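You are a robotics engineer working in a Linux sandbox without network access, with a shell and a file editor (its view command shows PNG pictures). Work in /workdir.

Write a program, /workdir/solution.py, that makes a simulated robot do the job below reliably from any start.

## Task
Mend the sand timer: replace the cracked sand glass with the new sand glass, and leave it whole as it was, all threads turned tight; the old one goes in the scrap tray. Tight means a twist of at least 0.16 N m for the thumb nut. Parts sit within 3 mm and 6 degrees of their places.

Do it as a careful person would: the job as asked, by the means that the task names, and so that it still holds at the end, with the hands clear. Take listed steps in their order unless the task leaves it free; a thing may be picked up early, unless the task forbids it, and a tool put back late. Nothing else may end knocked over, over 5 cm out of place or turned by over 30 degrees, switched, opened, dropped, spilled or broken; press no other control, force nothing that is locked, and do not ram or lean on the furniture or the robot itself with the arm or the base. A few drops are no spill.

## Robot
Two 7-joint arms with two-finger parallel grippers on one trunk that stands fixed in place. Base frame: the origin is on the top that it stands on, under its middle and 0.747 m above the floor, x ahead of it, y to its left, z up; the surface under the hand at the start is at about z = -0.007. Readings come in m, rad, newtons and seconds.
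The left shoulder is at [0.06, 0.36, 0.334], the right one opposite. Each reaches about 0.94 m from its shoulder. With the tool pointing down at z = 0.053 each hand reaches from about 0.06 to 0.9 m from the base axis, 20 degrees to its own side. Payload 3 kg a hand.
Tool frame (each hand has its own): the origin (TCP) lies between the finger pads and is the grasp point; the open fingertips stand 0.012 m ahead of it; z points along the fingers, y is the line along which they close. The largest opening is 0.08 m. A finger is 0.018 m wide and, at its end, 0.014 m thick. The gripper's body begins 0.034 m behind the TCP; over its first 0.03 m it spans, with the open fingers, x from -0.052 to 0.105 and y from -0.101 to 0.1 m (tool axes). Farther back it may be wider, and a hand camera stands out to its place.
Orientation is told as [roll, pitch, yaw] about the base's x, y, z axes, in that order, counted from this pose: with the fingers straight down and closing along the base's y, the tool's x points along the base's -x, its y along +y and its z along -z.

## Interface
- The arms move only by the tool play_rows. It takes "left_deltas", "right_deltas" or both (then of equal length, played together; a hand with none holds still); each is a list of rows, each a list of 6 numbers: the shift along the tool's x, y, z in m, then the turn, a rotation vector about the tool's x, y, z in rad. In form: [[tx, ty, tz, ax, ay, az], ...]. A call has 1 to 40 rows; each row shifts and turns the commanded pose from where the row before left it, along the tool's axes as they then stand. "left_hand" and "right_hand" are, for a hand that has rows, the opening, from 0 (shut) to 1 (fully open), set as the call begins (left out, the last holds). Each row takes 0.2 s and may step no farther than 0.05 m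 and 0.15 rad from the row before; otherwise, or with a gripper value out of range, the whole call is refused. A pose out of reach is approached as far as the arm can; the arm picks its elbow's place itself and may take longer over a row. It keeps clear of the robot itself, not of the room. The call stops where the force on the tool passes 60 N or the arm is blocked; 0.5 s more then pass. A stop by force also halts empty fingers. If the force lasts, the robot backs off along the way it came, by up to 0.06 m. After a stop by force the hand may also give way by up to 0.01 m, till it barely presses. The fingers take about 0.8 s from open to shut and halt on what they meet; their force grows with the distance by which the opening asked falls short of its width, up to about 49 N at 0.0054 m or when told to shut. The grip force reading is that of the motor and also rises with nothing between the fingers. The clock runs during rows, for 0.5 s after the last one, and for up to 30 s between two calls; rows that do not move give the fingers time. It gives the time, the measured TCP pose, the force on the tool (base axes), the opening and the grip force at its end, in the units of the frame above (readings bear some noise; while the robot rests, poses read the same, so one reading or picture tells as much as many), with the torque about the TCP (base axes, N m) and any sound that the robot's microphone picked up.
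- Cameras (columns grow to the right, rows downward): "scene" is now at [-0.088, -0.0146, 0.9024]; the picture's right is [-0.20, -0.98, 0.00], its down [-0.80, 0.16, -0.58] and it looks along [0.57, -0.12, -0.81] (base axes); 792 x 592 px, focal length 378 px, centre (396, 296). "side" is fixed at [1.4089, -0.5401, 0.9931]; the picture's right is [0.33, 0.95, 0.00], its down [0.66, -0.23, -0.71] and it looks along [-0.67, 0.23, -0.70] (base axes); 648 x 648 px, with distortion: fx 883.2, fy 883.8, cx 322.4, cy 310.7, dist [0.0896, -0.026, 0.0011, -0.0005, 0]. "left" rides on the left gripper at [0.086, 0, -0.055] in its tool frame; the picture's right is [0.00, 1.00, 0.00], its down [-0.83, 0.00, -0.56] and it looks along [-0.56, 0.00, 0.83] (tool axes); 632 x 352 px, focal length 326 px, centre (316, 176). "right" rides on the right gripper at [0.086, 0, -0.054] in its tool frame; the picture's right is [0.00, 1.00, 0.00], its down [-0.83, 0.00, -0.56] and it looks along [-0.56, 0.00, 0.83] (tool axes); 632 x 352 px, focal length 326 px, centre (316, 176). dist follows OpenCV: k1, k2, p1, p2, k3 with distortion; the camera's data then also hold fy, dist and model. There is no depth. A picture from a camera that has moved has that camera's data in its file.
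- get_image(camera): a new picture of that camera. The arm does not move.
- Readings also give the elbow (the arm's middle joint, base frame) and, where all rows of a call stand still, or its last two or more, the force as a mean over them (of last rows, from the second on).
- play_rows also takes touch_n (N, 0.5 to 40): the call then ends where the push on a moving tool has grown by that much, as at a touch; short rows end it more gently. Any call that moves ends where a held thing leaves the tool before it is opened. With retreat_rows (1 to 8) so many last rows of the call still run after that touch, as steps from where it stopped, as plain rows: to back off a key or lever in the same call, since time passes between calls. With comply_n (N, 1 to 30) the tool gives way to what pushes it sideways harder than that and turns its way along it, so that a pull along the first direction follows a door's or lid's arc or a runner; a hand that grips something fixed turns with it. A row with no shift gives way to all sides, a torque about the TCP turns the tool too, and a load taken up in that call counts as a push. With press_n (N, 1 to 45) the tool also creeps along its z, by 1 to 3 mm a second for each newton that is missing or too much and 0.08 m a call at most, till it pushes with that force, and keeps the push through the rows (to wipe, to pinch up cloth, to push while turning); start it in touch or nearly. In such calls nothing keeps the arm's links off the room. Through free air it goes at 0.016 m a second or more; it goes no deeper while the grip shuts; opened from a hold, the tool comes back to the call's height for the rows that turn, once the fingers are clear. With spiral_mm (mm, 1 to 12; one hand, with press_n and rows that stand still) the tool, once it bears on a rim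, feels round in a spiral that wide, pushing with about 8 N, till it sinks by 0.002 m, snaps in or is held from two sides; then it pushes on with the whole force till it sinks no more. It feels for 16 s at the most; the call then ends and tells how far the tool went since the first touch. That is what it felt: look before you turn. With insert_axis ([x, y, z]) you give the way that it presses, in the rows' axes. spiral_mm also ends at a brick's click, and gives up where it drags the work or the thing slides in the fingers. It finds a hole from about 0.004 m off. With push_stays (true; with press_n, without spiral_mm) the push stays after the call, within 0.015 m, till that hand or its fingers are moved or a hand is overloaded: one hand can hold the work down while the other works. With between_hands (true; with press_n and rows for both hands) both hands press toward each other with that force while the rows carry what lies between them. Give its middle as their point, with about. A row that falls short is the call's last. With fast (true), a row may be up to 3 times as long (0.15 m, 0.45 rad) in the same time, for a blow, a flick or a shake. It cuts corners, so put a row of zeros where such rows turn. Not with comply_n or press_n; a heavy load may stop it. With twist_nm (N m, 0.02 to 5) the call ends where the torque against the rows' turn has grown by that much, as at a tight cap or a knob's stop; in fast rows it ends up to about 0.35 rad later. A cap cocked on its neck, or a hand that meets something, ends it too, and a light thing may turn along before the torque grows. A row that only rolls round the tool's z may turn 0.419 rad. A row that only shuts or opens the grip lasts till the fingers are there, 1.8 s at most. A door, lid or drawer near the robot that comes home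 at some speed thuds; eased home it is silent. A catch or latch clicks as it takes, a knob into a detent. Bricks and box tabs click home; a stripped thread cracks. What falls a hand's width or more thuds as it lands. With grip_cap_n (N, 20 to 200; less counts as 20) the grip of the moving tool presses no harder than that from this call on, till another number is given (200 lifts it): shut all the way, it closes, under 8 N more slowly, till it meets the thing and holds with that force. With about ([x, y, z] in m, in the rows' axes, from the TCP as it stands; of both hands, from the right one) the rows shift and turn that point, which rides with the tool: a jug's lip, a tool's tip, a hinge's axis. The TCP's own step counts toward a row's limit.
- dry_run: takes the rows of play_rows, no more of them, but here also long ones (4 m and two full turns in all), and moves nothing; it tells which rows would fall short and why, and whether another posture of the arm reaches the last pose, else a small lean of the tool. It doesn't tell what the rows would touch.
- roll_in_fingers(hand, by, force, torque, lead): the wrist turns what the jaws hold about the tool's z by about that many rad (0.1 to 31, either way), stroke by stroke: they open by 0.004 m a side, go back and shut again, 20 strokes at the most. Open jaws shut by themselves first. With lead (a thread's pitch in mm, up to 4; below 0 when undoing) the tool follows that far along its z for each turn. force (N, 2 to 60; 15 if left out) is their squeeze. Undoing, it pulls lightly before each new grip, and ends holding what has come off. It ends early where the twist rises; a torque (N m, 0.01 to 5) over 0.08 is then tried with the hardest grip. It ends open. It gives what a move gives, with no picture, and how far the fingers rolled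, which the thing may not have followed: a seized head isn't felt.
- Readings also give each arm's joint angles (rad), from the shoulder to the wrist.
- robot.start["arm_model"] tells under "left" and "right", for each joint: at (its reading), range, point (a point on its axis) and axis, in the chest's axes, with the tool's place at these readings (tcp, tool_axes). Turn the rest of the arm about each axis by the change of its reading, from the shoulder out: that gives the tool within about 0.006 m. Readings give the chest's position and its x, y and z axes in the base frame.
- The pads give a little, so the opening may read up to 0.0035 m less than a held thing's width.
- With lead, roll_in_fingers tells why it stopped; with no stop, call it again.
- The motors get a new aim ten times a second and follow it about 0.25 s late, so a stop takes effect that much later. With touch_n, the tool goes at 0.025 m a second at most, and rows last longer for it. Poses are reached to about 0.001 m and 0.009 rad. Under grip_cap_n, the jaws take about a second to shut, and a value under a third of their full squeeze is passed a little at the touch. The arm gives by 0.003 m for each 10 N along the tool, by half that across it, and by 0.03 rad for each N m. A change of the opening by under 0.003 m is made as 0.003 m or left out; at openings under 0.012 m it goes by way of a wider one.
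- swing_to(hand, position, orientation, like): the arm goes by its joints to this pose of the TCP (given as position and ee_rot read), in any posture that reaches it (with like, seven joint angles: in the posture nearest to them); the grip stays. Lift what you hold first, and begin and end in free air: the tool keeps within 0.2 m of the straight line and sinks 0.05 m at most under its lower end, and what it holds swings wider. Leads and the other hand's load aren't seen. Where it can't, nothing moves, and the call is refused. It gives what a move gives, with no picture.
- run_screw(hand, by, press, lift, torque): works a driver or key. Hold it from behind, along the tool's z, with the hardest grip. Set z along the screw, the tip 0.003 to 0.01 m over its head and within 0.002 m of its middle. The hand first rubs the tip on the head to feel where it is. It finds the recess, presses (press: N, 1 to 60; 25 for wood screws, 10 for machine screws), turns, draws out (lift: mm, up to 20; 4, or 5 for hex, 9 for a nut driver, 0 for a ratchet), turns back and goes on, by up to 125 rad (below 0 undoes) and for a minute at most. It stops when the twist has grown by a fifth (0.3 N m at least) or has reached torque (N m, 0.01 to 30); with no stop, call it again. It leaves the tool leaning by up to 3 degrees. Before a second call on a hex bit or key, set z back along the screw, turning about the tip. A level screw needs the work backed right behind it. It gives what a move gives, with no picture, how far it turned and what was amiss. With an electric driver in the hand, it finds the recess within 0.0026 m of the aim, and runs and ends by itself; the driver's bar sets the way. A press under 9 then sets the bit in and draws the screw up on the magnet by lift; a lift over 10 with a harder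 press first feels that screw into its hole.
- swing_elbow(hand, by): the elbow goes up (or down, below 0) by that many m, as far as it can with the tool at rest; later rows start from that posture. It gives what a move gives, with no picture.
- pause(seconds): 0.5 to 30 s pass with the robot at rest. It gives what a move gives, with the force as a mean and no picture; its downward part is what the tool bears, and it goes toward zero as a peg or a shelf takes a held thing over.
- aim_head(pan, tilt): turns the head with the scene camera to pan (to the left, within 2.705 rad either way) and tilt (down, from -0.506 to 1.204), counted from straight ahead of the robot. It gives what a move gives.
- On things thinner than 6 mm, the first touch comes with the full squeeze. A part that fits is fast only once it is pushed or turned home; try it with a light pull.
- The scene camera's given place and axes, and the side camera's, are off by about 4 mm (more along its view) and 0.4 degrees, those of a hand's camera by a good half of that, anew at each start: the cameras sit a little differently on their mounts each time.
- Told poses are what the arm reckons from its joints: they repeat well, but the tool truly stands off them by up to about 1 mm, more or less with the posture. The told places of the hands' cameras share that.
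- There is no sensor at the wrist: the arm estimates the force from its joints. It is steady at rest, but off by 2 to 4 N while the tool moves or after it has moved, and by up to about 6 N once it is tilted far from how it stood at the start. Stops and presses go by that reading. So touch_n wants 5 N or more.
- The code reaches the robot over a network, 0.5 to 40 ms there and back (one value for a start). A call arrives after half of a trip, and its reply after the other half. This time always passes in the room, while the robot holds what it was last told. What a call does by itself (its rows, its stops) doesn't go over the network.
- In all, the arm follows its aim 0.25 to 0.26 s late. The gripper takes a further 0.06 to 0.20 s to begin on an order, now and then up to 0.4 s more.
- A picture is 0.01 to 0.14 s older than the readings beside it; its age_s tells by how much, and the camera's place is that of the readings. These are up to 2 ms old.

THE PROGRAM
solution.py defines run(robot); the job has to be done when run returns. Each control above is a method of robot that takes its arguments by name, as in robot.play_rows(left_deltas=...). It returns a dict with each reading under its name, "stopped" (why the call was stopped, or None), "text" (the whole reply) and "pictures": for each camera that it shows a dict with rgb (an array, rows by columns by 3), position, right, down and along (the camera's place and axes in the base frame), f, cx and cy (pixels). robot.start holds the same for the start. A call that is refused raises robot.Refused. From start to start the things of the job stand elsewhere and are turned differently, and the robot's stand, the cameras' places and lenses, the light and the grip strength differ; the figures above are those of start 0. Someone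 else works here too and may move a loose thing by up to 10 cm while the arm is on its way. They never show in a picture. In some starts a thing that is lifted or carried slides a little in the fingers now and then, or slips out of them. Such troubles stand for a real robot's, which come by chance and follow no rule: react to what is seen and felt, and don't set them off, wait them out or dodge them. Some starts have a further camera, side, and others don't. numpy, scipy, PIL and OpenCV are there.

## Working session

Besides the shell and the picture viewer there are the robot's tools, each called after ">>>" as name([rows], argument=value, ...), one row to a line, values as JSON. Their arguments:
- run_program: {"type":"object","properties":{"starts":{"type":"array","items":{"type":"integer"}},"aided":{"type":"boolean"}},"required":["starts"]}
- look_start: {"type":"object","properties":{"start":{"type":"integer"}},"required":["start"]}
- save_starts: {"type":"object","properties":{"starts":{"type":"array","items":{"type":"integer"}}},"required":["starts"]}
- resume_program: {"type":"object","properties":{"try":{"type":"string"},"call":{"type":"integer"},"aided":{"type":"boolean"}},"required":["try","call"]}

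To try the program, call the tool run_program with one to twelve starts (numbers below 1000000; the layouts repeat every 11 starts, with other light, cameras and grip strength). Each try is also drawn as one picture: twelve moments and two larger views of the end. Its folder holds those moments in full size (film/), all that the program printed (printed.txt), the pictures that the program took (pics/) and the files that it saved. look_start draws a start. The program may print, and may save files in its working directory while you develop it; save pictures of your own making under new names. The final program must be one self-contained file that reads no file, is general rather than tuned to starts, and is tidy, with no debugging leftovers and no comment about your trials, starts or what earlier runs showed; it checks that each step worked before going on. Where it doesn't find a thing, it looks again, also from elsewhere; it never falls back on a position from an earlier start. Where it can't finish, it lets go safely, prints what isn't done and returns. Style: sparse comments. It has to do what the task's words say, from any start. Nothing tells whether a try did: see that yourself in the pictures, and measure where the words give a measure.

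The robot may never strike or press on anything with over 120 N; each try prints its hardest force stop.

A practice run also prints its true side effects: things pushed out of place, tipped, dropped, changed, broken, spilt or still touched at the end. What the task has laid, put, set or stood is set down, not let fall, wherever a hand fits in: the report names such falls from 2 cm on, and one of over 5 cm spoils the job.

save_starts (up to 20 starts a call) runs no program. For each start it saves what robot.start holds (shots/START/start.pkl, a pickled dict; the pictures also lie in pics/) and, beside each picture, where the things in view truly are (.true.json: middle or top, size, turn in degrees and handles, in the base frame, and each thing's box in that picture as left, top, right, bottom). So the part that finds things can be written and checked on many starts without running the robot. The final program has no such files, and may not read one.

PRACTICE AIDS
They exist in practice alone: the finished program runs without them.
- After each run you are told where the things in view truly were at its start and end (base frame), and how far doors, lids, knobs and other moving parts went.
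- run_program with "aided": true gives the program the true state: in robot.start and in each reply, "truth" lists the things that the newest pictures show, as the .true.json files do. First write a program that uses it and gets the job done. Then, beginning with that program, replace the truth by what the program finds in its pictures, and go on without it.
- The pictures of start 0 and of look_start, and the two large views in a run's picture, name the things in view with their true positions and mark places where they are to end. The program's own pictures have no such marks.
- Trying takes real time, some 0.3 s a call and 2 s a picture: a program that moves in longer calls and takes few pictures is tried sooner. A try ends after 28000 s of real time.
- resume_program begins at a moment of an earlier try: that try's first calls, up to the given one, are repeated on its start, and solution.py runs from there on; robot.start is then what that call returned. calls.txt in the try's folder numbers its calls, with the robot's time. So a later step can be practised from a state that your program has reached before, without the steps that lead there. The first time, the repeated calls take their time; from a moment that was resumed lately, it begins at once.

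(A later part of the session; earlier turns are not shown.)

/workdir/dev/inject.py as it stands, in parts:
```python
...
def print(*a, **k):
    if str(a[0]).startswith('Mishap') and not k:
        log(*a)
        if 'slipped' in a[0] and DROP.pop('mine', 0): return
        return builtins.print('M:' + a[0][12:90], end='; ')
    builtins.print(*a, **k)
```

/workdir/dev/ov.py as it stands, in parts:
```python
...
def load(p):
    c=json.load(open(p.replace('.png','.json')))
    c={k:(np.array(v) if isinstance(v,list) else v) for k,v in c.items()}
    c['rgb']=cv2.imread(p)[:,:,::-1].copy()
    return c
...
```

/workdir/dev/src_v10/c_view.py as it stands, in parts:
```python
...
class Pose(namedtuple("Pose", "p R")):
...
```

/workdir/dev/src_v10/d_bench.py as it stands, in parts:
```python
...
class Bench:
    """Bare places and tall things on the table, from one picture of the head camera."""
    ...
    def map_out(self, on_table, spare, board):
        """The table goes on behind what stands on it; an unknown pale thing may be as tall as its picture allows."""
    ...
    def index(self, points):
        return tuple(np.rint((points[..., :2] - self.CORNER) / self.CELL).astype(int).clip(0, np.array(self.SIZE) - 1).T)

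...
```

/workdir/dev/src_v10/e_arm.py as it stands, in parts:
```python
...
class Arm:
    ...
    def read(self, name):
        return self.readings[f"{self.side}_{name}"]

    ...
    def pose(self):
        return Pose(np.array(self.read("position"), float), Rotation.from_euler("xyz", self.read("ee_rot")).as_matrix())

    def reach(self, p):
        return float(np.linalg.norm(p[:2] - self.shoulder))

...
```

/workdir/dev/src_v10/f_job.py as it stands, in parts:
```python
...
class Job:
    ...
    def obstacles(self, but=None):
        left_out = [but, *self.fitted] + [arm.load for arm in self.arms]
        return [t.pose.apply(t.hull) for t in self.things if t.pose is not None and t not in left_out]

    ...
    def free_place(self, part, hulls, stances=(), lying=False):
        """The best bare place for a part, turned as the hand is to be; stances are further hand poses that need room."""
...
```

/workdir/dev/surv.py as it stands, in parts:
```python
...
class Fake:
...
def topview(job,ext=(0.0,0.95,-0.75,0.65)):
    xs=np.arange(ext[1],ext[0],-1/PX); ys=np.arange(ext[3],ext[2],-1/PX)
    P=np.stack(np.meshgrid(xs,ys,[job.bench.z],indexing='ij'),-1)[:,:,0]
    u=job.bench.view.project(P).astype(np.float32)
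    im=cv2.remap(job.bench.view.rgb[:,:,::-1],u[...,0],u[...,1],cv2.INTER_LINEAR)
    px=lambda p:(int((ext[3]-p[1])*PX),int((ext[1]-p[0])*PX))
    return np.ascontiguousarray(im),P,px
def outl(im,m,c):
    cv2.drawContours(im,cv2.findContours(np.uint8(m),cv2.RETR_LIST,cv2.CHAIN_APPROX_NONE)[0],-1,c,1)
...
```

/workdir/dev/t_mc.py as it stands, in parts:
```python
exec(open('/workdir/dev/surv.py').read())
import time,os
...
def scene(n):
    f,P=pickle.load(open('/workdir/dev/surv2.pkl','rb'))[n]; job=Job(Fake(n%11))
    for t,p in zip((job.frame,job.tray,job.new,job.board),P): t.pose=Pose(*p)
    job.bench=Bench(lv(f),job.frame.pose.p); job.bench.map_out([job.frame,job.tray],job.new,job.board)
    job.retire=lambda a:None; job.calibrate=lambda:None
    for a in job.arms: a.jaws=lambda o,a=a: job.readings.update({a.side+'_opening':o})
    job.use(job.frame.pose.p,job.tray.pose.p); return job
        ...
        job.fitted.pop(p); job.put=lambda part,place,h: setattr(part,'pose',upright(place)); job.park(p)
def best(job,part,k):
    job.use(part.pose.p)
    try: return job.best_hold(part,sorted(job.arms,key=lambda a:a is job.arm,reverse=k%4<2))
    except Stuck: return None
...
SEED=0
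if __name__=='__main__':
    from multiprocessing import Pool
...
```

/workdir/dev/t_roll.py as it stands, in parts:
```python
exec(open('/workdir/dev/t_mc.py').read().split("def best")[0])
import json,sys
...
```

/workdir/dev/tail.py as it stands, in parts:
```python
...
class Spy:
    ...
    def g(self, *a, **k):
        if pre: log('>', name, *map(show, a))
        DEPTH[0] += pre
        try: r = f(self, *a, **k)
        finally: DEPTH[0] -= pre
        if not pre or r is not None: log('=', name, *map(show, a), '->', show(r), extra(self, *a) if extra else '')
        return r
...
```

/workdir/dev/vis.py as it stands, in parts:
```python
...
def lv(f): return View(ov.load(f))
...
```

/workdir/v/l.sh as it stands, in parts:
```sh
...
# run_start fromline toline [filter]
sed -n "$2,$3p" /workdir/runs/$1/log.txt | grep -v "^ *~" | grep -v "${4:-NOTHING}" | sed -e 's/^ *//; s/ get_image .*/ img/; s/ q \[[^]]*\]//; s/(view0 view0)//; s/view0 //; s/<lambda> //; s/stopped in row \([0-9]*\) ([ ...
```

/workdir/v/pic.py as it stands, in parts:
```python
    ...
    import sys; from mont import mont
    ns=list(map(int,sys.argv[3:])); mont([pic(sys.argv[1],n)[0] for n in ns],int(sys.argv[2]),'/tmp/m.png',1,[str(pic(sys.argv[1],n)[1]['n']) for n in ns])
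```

```bash
cd /workdir; grep -n -E "= free_place|> (park|take|calibrate)|= handy.*True" runs/055_start89/log.txt | cut -c1-110 | head -32; grep -n "= grasp top" -A2 runs/055_start89/log.txt | cut -c1-60; echo; grep -n -E "= free_place .*nut" runs/055_start84/log.txt | cut -c1-130; echo; sed -n 1922,1993p runs/055_start85/log.txt | grep -v "^ *~" | sed 's/ get_image .*/ img/; s/ H \[[^]]*\]//; s/stopped in row/STOP/; s/^ *//' | cut -c1-170 | tail -12; grep -o "^ *\. [0-9]* get_image.*new s\[[^]]*\]y[-0-9.]*t*[0-9.]*" runs/055_start85/log.txt | sed 's/get_image.*new s//' | awk '{if($3!=p)print; p=$3}' | head
```

```text
9:> calibrate
350:> take first thumb nut
575:> park first thumb nut
576: = free_place top plate () [640.0,-240.0,-2.3]y33.8
577: = free_place cup () [740.0,-280.0,-2.3]y17.3
578: = free_place first thumb nut () [640.0,-140.0,-2.3]y42.9
675:  = free_place first thumb nut ([2.1,-0.0,20.6]y0.0t20.0) [680.0,-280.0,-2.3]y-62.2
744: = handy first thumb nut -> True 
745:> take first thumb nut
775:> park first thumb nut
776: = free_place top plate () [640.0,-240.0,-2.3]y33.8
777: = free_place cup () [740.0,-280.0,-2.3]y17.3
778: = free_place first thumb nut () [640.0,-140.0,-2.3]y42.9
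810:> take second thumb nut
1035:> park second thumb nut
1036: = free_place top plate () None
1037: = free_place cup () [680.0,-260.0,-2.3]y54.2
1038: = free_place second thumb nut () [680.0,-180.0,-2.3]y84.1
1106: = handy second thumb nut -> True 
1107:> take second thumb nut
1141:> park second thumb nut
1142: = free_place top plate () None
1143: = free_place cup () [680.0,-260.0,-2.3]y54.2
1144: = free_place second thumb nut () [680.0,-180.0,-2.3]y84.1
1179:> take third thumb nut
1413:> park third thumb nut
1414: = free_place top plate () None
1415: = free_place cup () [700.0,-260.0,-2.3]y42.4
1416: = free_place third thumb nut () [480.0,80.0,-2.3]y68.4
1502:  = free_place third thumb nut ([-0.0,-0.0,21.0]y0.0) [700.0,-260.0,-2.3]y31.0
1564: = handy third thumb nut -> True 
1565:> take third thumb nut
1650: = grasp top plate -> True 
1651- . 763 t1173 r 9 [0.0,-0.0,-24.0] 0.00 > p [446.7,-194.
1652- ~ [-0.3,0.1,-0.6]
--
1733: = grasp top plate -> True 
1734- . 801 t1258 r 9 [0.0,-0.0,-24.0] 0.00 > p [447.2,-194.
1735- ~ [-0.1,0.5,0.7]

585: = free_place first thumb nut () [500.0,520.0,-4.7]y-2.1
850: = free_place second thumb nut () [540.0,540.0,-4.7]y-1.5
946:  = free_place second thumb nut ([-1.0,-0.0,20.9]y0.0t10.0) [420.0,-100.0,-4.7]y-74.0
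1037:  = free_place second thumb nut ([4.7,-0.0,19.8]y0.0t55.0) [420.0,-60.0,-4.7]y-48.6
1131: = free_place second thumb nut () [540.0,540.0,-4.7]y-1.5
1385: = free_place third thumb nut () [500.0,-120.0,-4.7]y-69.6

. 923 t1520 l 1 [0.0,0.0,0.0] 0.00 _hand=1 > p [444.5,-102.9,250.0] [0.0,20.3,30.9] F [0.2,-0.5,-1.4] Tz-0.04 q [0.80,0.29,-0.01] o80.0 g0
. 924 t1521 l 5 [-37.3,3.3,-7.1] -0.06 > p [474.7,-80.4,244.2] [-0.4,20.1,34.3] F [0.1,0.0,-1.8] Tz-0.06 q [0.76,0.30,-0.04] o80.0 g0
. 925 t1523 l 5 [-33.2,-0.0,91.0] 0.00 > p [475.1,-80.3,147.5] [-0.3,20.1,34.3] F [0.8,0.8,1.7] Tz-0.02 q [0.75,0.46,-0.01] o80.0 g0
. 926 img
. 927 t1524 l 2 [5.5,0.0,-15.0] 0.00 > p [474.5,-79.7,163.9] [-0.3,20.0,34.3] F [1.0,-0.3,-0.7] Tz-0.11 q [0.75,0.43,-0.01] o80.0 g0
. 928 t1526 l 11 [-1.6,38.8,-0.6] 1.27 > p [476.9,-38.4,163.6] [-0.2,20.1,-42.9] F [0.4,-2.8,-0.9] Tz-0.07 q [0.68,0.48,0.09] o80.0 g0
. 929 t1528 l 3 [-16.9,-0.0,46.3] -0.00 > p [478.1,-39.9,120.4] [1.1,20.1,-42.4] F [1.2,-1.0,16.0] Tz0.18 q [0.69,0.56,0.08] o80.0 g0
. 930 t1529 l 2 [-0.0,0.3,4.8] 0.00 > p [477.6,-39.2,119.4] [2.0,20.0,-41.9] F [-1.4,-2.4,22.3] Tz0.16 q [0.70,0.56,0.07] o79.8 g0
. 931 t1530 l 2 [-0.3,0.2,3.9] 0.00 > p [477.3,-39.4,118.5] [2.6,20.0,-41.7] F [-2.4,-1.8,28.4] Tz0.20 q [0.71,0.56,0.07] o79.8 g0
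. 932 img
. 933 t1530 l 2 [0.6,1.1,8.0] -0.00 > p [475.3,-37.6,110.0] [2.5,20.4,-41.7] F [1.8,-0.7,2.2] Tz0.00 q [0.71,0.57,0.07] o80.0 g0 STOP 2 (left hand): the force on the tool
Mishap: the left arm was stopped: STOP 2 (left hand): the force on the tool passed its limit at 60 N (the readings are from after the stop); the commanded pose is now the
 . 3 [362,-12,56]y-26
   . 872 [511,23,56]y27
   . 894 [511,23,56]y25
   . 898 [511,23,56]y24
   . 960 [511,23,56]y23
   . 964 [510,23,56]y23
   . 999 [511,22,56]y23t1
   . 1003 [572,45,17]y-117t97
   . 1041 [948,-232,-726]y-88t90
```

```bash
cd /workdir; export OMP_NUM_THREADS=1 OPENBLAS_NUM_THREADS=1; cat > dev/t_room.py <<'E'
exec(open('/workdir/dev/t_mc.py').read().split("def best")[0])
def spots(job,part,limit=40):
    room=job.bench.room.copy(); out=[]
    while len(out)<limit:
        s=job.free_place(part,job.obstacles())
        if not s: break
        out.append(s.p); job.bench.room[job.bench.index(s.p)]=0
    job.bench.room=room; return out
def one(n):
    job=scene(n); im,P,px=topview(job); im[job.bench.room<=0]//=2; outl(im,job.bench.room>0.07,(255,255,0)); outl(im,job.bench.heights>0.15,(0,0,255)); main=job.arm; txt=str(n)
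    for a in job.arms:
        job.arm=a; S=spots(job,job.plate); txt+=' %s%s%d r%.2f'%(a.side[0],'*'*(a is main),len(S),a.reach(job.frame.pose.p))
        for p in S: cv2.circle(im,px(p),2 if a is main else 3,(0,255,0) if a is main else (255,0,255),-1 if a is main else 1)
    cv2.putText(im,txt,(5,15),0,0.5,(255,255,255),1); print(txt,flush=True); return im
if __name__=='__main__':
    from multiprocessing import Pool
    with Pool(2) as P: I=P.map(one,[0,1,5,7,8,3])
    cv2.imwrite('/tmp/m.png',np.vstack([np.hstack(I[k:k+2]) for k in (0,2,4)]))
E
python dev/t_room.py
```

```text
multiprocessing.pool.RemoteTraceback: 
"""
Traceback (most recent call last):
  File "/workdir/dev/t_room.py", line 10, in one
    job=scene(n); im,P,px=topview(job); im[job.bench.room<=0]//=2; outl(im,job.bench.room>0.07,(255,255,0)); outl(im,job.bench.heights>0.15,(0,0,255)); main=job.arm; txt=str(n)
                                        ~~^^^^^^^^^^^^^^^^^^^
IndexError: boolean index did not match indexed array along axis 0; size of axis is 380 but size of corresponding boolean axis is 130
"""

The above exception was the direct cause of the following exception:

Traceback (most recent call last):
  File "/workdir/dev/t_room.py", line 17, in <module>
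    with Pool(2) as P: I=P.map(one,[0,1,5,7,8,3])
                         ~~~~~^^^^^^^^^^^^^^^^^^^
IndexError: boolean index did not match indexed array along axis 0; size of axis is 380 but size of corresponding boolean axis is 130
```

View /tmp/m.png

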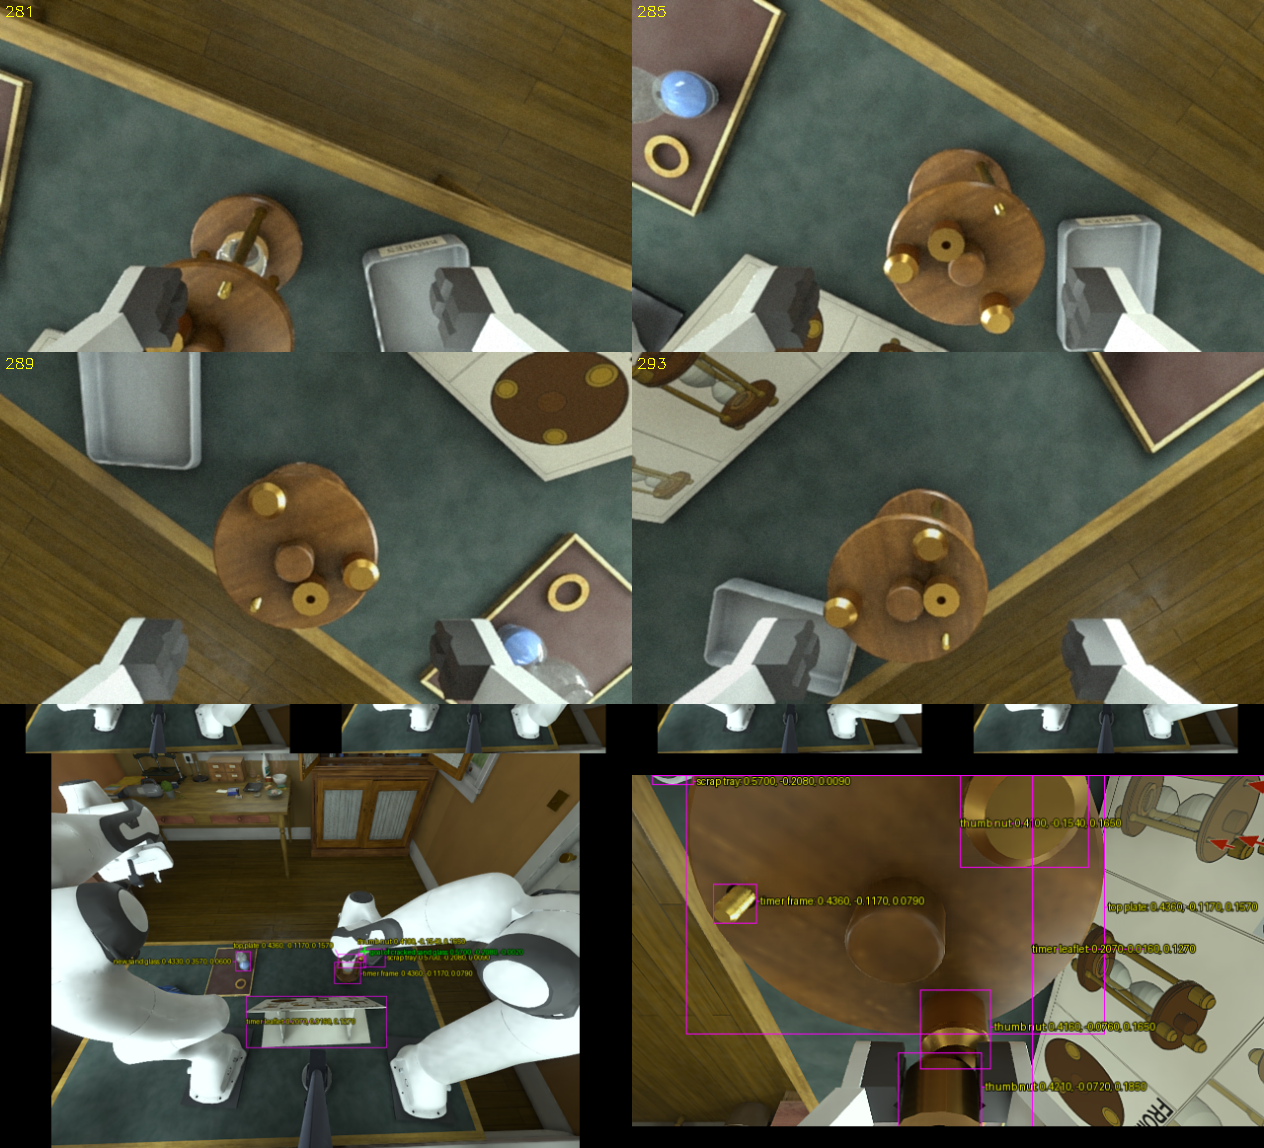

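```bash
cd /workdir; export OMP_NUM_THREADS=1 OPENBLAS_NUM_THREADS=1; sed -i 's/im\[job.bench.room<=0\]\/\/=2; outl(im,job.bench.room>0.07,(255,255,0)); outl(im,job.bench.heights>0.15,(0,0,255))/G=lambda g:g[job.bench.index(P)].T; im[G(job.bench.room)<=0]\/\/=2; outl(im,G(job.bench.room)>0.07,(255,255,0)); outl(im,G(job.bench.heights)>0.2,(0,0,255))/; s/np.vstack(\[np.hstack(I\[k:k+2\]) for k in (0,2,4)\])/np.vstack([np.hstack(I[k:k+3]) for k in (0,3)])/' dev/t_room.py; python dev/t_room.py 2>&1 | tail -8
```

```text
1 l3 r0.68 r*40 r0.41
0 l40 r0.78 r*33 r0.45
7 l40 r0.49 r*40 r0.65
5 l11 r0.70 r*40 r0.44
3 l40 r0.57 r*40 r0.63
8 l1 r0.71 r*33 r0.45
```

View /tmp/m.png

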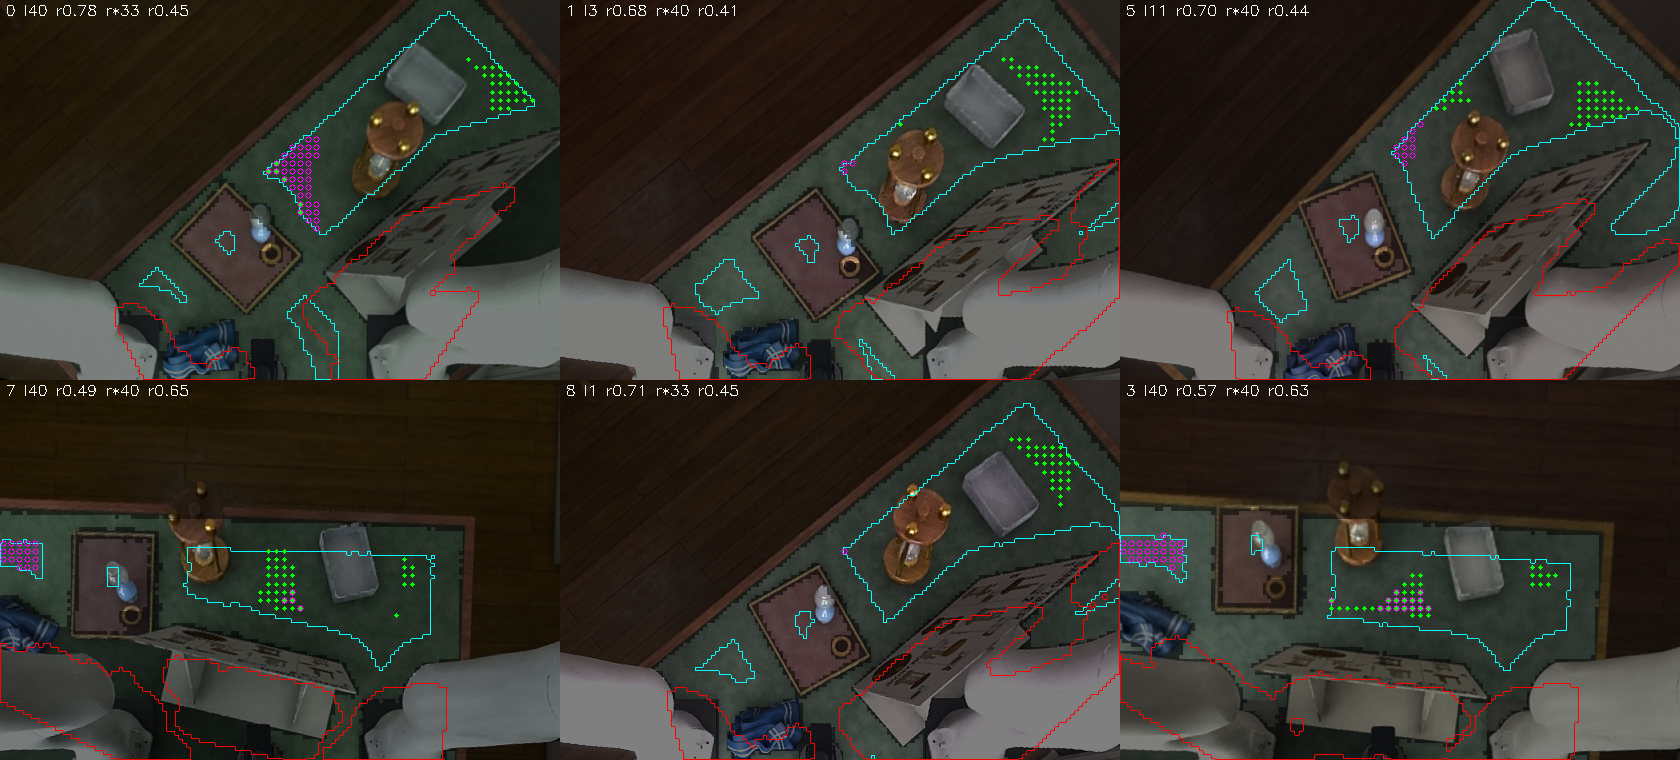

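```bash
cd /workdir; export OMP_NUM_THREADS=1 OPENBLAS_NUM_THREADS=1; cat > dev/t_map.py <<'E'
exec(open('/workdir/dev/surv.py').read())
def restored(run):
    d=pickle.load(open(sorted(glob.glob(f'/workdir/runs/{run}/case*.pkl'))[0],'rb')); n=int(run.split('start')[1]); job=Job(Fake(n%11))
    for t in job.things: t.pose=d['poses'][t.name] and Pose(*d['poses'][t.name])
    job.fitted={p:0 for p in job.nuts+[job.plate,job.cup,job.old]}
    f=[f for f in sorted(glob.glob(f'/workdir/runs/{run}/pics/*_scene.png')) if '000_' not in f][-1]
    job.bench=Bench(lv(f),job.frame.pose.p); job.bench.map_out([job.frame,job.tray],job.new,job.board); return job,d
if __name__=='__main__':
  I=[]
  for run in sys.argv[1:]:
    job,d=restored(run); im,P,px=topview(job); im=np.uint8(255*(im/255)**.6); G=lambda g:g[job.bench.index(P)].T
    outl(im,G(d['room'])>0,(0,255,0)); outl(im,G(d['room'])>0.07,(255,255,0)); outl(im,G(d['heights'])>0.2,(0,0,255)); outl(im,G(d['heights'])>0,(0,160,255)); cv2.putText(im,run,(5,15),0,0.5,(255,255,255),1); I.append(im)
  cv2.imwrite('/tmp/m.png',np.hstack(I))
E
python dev/t_map.py 055_start89 055_start78
```

```text
(no output)
```

View /tmp/m.png

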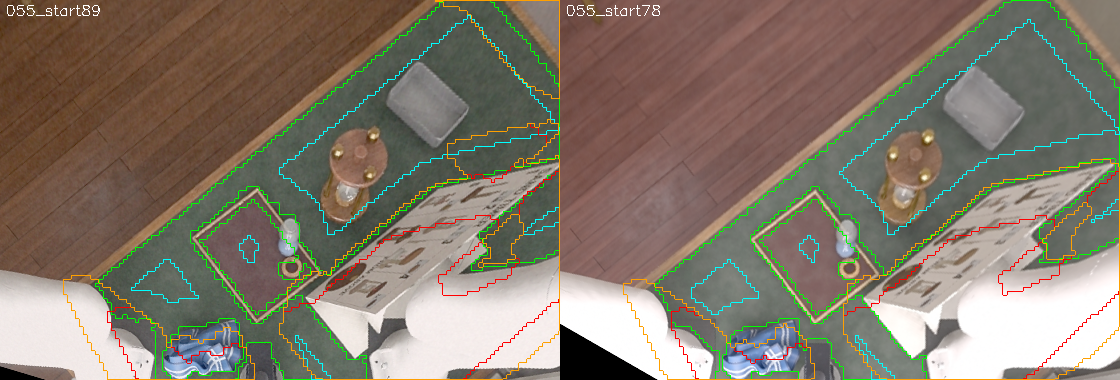

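```bash
cd /workdir; export OMP_NUM_THREADS=1 OPENBLAS_NUM_THREADS=1; ls dev | tr '\n' ' '; python - <<'E'
import json,glob
for n in range(11):
    for f in sorted(glob.glob(f'/workdir/shots/{n}/pics/*.true.json')):
        d=json.load(open(f)); d=d if isinstance(d,list) else d.get('things',d)
        t=[t for t in d if 'leaflet' in t['name']]
        if t: print(n,{k:v for k,v in t[0].items() if k not in('name','box')}); break
print(sorted({t['name'] for f in glob.glob('/workdir/shots/*/pics/*.true.json') for t in (lambda d:d if isinstance(d,list) else d.get('things',d))(json.load(open(f)))}))
E
ls runs/*/pics/00[1-9]_scene.png | wc -l; df -h /workdir | tail -1
```

```text
cal1.py cal2.py cal3.py cal4.py cases.py ds.py e1.py e10.py e2.py e3.py e4.py e5.py e6.py e7.py e8.py e9.py ed.py g_nuts_single.py hv.py ik.py inject.py lib0.py lib1.py m_data.py m_full.py m_glass.py m_knob.py m_prof.py m_resume.py m_tight1.py m_truthfall.py mkresume.py mounts.pkl ov.py solution_v7.py src_v1 src_v10 src_v2 src_v3 src_v4 src_v5 src_v6 src_v7 src_v8 src_v9 surv.pkl surv.py surv2.pkl t_block.py t_board.py t_hold.py t_hunt.py t_hunt2.py t_lay.py t_map.py t_mc.py t_park.py t_pin.py t_roll.py t_room.py t_shift.py t_show.py t_surv.py t_tray.py tail.py vis.py x_wander.py 0 {'centre': [0.331, -0.377, 0.126], 'size': [0.42, 0.193, 0.265], 'yaw': 131.0, 'tilt': 0, 'foot_top_z': [-0.007, 0.259]}
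5 {'centre': [0.278, -0.292, 0.128], 'size': [0.42, 0.193, 0.265], 'yaw': 137.0, 'tilt': 0, 'foot_top_z': [-0.005, 0.261]}
6 {'centre': [0.192, 0.068, 0.125], 'size': [0.42, 0.193, 0.265], 'yaw': 81.0, 'tilt': 0, 'foot_top_z': [-0.008, 0.257]}
8 {'centre': [0.249, -0.305, 0.123], 'size': [0.42, 0.193, 0.265], 'yaw': 130.0, 'tilt': 0, 'foot_top_z': [-0.01, 0.255]}
['cracked sand glass', 'new sand glass', 'scrap tray', 'spares board', 'thumb nut', 'timer frame', 'timer leaflet', 'top plate']
143
/dev/vda        252G  9.8G   72G  13% /
```

```bash
cd /workdir; wc -l src/*.py; cat mk.sh; cat dev/ed.py; cat src/a_head.py src/b_shapes.py
```

```text
   50 src/a_head.py
  123 src/b_shapes.py
  212 src/c_view.py
  115 src/d_bench.py
  243 src/e_arm.py
  499 src/f_job.py
  279 src/g_nuts.py
  310 src/h_fallen.py
   95 src/i_main.py
 1926 total
#!/bin/bash
cd /workdir; cat src/[a-z]_*.py "$@" > solution.py; python -m py_compile solution.py && wc -l solution.py
def sub(f,*pairs):
    f='/workdir/src/'+f; s=open(f).read()
    for a,b in pairs:
        assert s.count(a)==1,(f,a,s.count(a)); s=s.replace(a,b)
    open(f,'w').write(s)
def between(f,a,b,new):
    f='/workdir/src/'+f; s=open(f).read(); i=s.index(a); j=s.index(b,i) if b else len(s); open(f,'w').write(s[:i]+new+s[j:])
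"""Replace the cracked glass of a sand timer with the new one and screw the timer together again."""
import math
from collections import namedtuple
from operator import itemgetter

import cv2
import numpy as np
from scipy import ndimage
from scipy.optimize import least_squares
from scipy.spatial import cKDTree
from scipy.spatial.transform import Rotation

TURN = 2 * math.pi
UP = np.array([0.0, 0.0, 1.0])
FLAT = np.array([1.0, 1.0, 0.0])
FIRST = itemgetter(0)


class Trouble(Exception):
    """A step went wrong and may be tried again."""


class Dropped(Exception):
    """The held part has left the fingers."""


class Stuck(Exception):
    """The job can't go on."""


def turn_z(angle):
    return Rotation.from_rotvec([0, 0, angle]).as_matrix()


def turn_y(angle):
    return Rotation.from_rotvec([0, angle, 0]).as_matrix()


def turn_x(angle):
    return Rotation.from_rotvec([angle, 0, 0]).as_matrix()


def unit(v):
    return v / (np.linalg.norm(v, axis=-1, keepdims=True) + 1e-12)


def wrap(angle, period=TURN):
    return (angle + period / 2) % period - period / 2


# ---------------------------------------------------------------- shapes

# A turned solid: its profile runs from the foot up as (radius, height); one point alone is a ring.
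# A profile of (x, y, z) points is a wire.
Solid = namedtuple("Solid", "profile at opaque drawn")


def solid(profile_mm, at=(0, 0, 0), opaque=True):
    return Solid(np.array(profile_mm, float) / 1000, np.array(at, float), opaque, True)


def blind(solids):
    """The same solids as things that only hide others."""
    return [s._replace(drawn=False) for s in solids]


def moved(solids, by):
    return [s._replace(at=s.at + by) for s in solids]


POSTS = [0.045 * np.array([math.cos(k * TURN / 3), math.sin(k * TURN / 3), 0]) for k in range(3)]
SEAT_Z, CUP_Z, PLATE_Z, NUT_Z, STUD_Z = 0.030, 0.139, 0.151, 0.161, 0.171
NUT_H, CUP_H, PLATE_H, GLASS_H = 0.020, 0.011, 0.026, 0.116

NUT = [solid([(3, 0), (11.5, 0), (11.5, 16), (8, 20), (0, 20)])]
CUP = [solid([(16.2, 0), (24.2, 0), (24.2, 11), (0, 11)])]
DISC = [solid([(0, 0), (55.8, 0), (57.8, 2), (57.8, 8), (55.8, 10), (0, 10)]),
        solid([(12.9, 10), (12.9, 24.7), (11.6, 26), (0, 26)])]
HOLES = [solid([(3.6, 10)], p, False) for p in POSTS]
PLATE = DISC + HOLES
STUDS = [solid([(2.6, 151), (2.6, 171), (0, 171)], p) for p in POSTS]
BASE = [solid([(0, 16), (58, 16), (58, 28), (56, 30), (0, 30)]),
        solid([(24, 30), (24, 37), (16.2, 37)])]
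FRAME = BASE + STUDS + [solid([(6.8, 30), (6.8, 34), (5.1, 38), (5.1, 143), (6.8, 147), (6.8, 151), (0, 151)], p)
                        for p in POSTS]
BULB = [(14.8, 10), (17.5, 14), (21.6, 19), (23, 24), (23.2, 29), (22.9, 34), (20.9, 40), (16.4, 47), (7.9, 54),
        (3.3, 58)]
GLASS = [solid([(14.8, 2)] + BULB + [(r, 116 - z) for r, z in BULB[-2::-1]] + [(14.8, 114), (13, 116), (0, 116)],
               opaque=False)]
SAND = [solid([(22.3, 31)], opaque=False)] + blind([solid([(13.5, 1), (13.5, 10), (17, 15), (20.5, 21), (22, 32)])])
TRAY = [solid([(math.copysign(43, math.cos(a)) + 12 * math.cos(a), math.copysign(73, math.sin(a)) + 12 * math.sin(a), 30)
               for a in np.radians([q + d for q in range(0, 360, 90) for d in (1, 45, 89)] + [1])], opaque=False)]
BOARD = [solid([(100, 130, 14), (-100, 130, 14), (-100, -130, 14), (100, -130, 14), (100, 130, 14)], opaque=False)]


def ring(radius, z=0.0, count=24):
    a = np.linspace(0, TURN, count, endpoint=False)
    return np.c_[radius * np.cos(a), radius * np.sin(a), np.full(count, z)]


def patch(xs, ys, z):
    return np.array([(x, y, z) for x in xs for y in ys])


def surface(solids, step=0.006):
    points = []
    for s in solids:
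        for start, end in zip(s.profile[:-1], s.profile[1:]):
            for x in np.linspace(start, end, 2 + int(np.linalg.norm(end - start) / step)):
                points.append(s.at + (ring(*x, 4 + int(TURN * x[0] / step)) if len(x) == 2 else x[None]))
    return np.concatenate(points)


def outline(solids, eye, step):
    """Points and tangents of the creases and silhouettes that are seen from eye."""
    points, tangents = [], []

    def add_line(start, end):
        count = max(1, int(np.linalg.norm(np.cross(end - start, unit(eye - start))) / step))
        points.append(start + np.outer((np.arange(count) + 0.5) / count, end - start))
        tangents.append(np.tile(unit(end - start), (count, 1)))

    for s in solids:
        if not s.drawn:
            continue
        if s.profile.shape[1] == 3:
            for start, end in zip(s.profile[:-1], s.profile[1:]):
                add_line(s.at + start, s.at + end)
            continue
        r, z = s.profile.T
        e = eye - s.at
        rho, phi = math.hypot(e[0], e[1]) + 1e-9, math.atan2(e[1], e[0])
        normal = unit(np.c_[np.diff(z), -np.diff(r)])
        level = normal[:, 1] * (e[2] - z[:-1]) - normal[:, 0] * r[:-1]
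        for k in np.flatnonzero(r > 0):
            a = np.linspace(-math.pi, math.pi, max(12, int(TURN * r[k] / step)), endpoint=False)
            front = [normal[j, 0] * rho * np.cos(a) + level[j] > 0 for j in (k - 1, k) if 0 <= j < len(normal)]
            if len(front) == 2 and normal[k - 1] @ normal[k] > 0.85:
                a = a[front[0] != front[1]]
            elif front and s.opaque:
                a = a[front[0] | front[-1]]
            c, n = np.cos(a + phi), np.sin(a + phi)
            points.append(s.at + np.c_[r[k] * c, r[k] * n, np.full(len(a), z[k])])
            tangents.append(np.c_[-n, c, 0 * a])
        for j in np.flatnonzero(np.abs(level) < np.abs(normal[:, 0]) * rho):
            half = math.acos(-level[j] / (normal[j, 0] * rho))
            for a in (phi - half, phi + half):
                add_line(*(s.at + np.c_[r[j:j + 2] * math.cos(a), r[j:j + 2] * math.sin(a), z[j:j + 2]]))
    points, tangents = np.concatenate(points), np.concatenate(tangents)
    seen = ~hidden(points, solids, eye)
    return points[seen], tangents[seen]


def hidden(points, solids, eye):
    """Which points lie behind the opaque solids, each taken as a stack of slightly smaller drums."""
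    ray = eye - points
    ray[np.abs(ray[:, 2]) < 1e-9, 2] = 1e-9
    flat = (ray[:, :2] ** 2).sum(1) + 1e-12
    out = np.zeros(len(points), bool)
    for s in solids:
        if not s.opaque:
            continue
        q = points - s.at
        nearest = -(q[:, :2] * ray[:, :2]).sum(1) / flat
        for (r0, z0), (r1, z1) in zip(s.profile[:-1], s.profile[1:]):
            if z1 - z0 > 0.001:
                t0, t1 = (z0 + 3e-4 - q[:, 2]) / ray[:, 2], (z1 - 3e-4 - q[:, 2]) / ray[:, 2]
                low, high = np.maximum(np.minimum(t0, t1), 0), np.minimum(np.maximum(t0, t1), 1)
                at = q[:, :2] + ray[:, :2] * np.clip(nearest, low, high)[:, None]
                out |= (low < high) & (np.hypot(*at.T) < min(r0, r1) - 3e-4)
    return out
```

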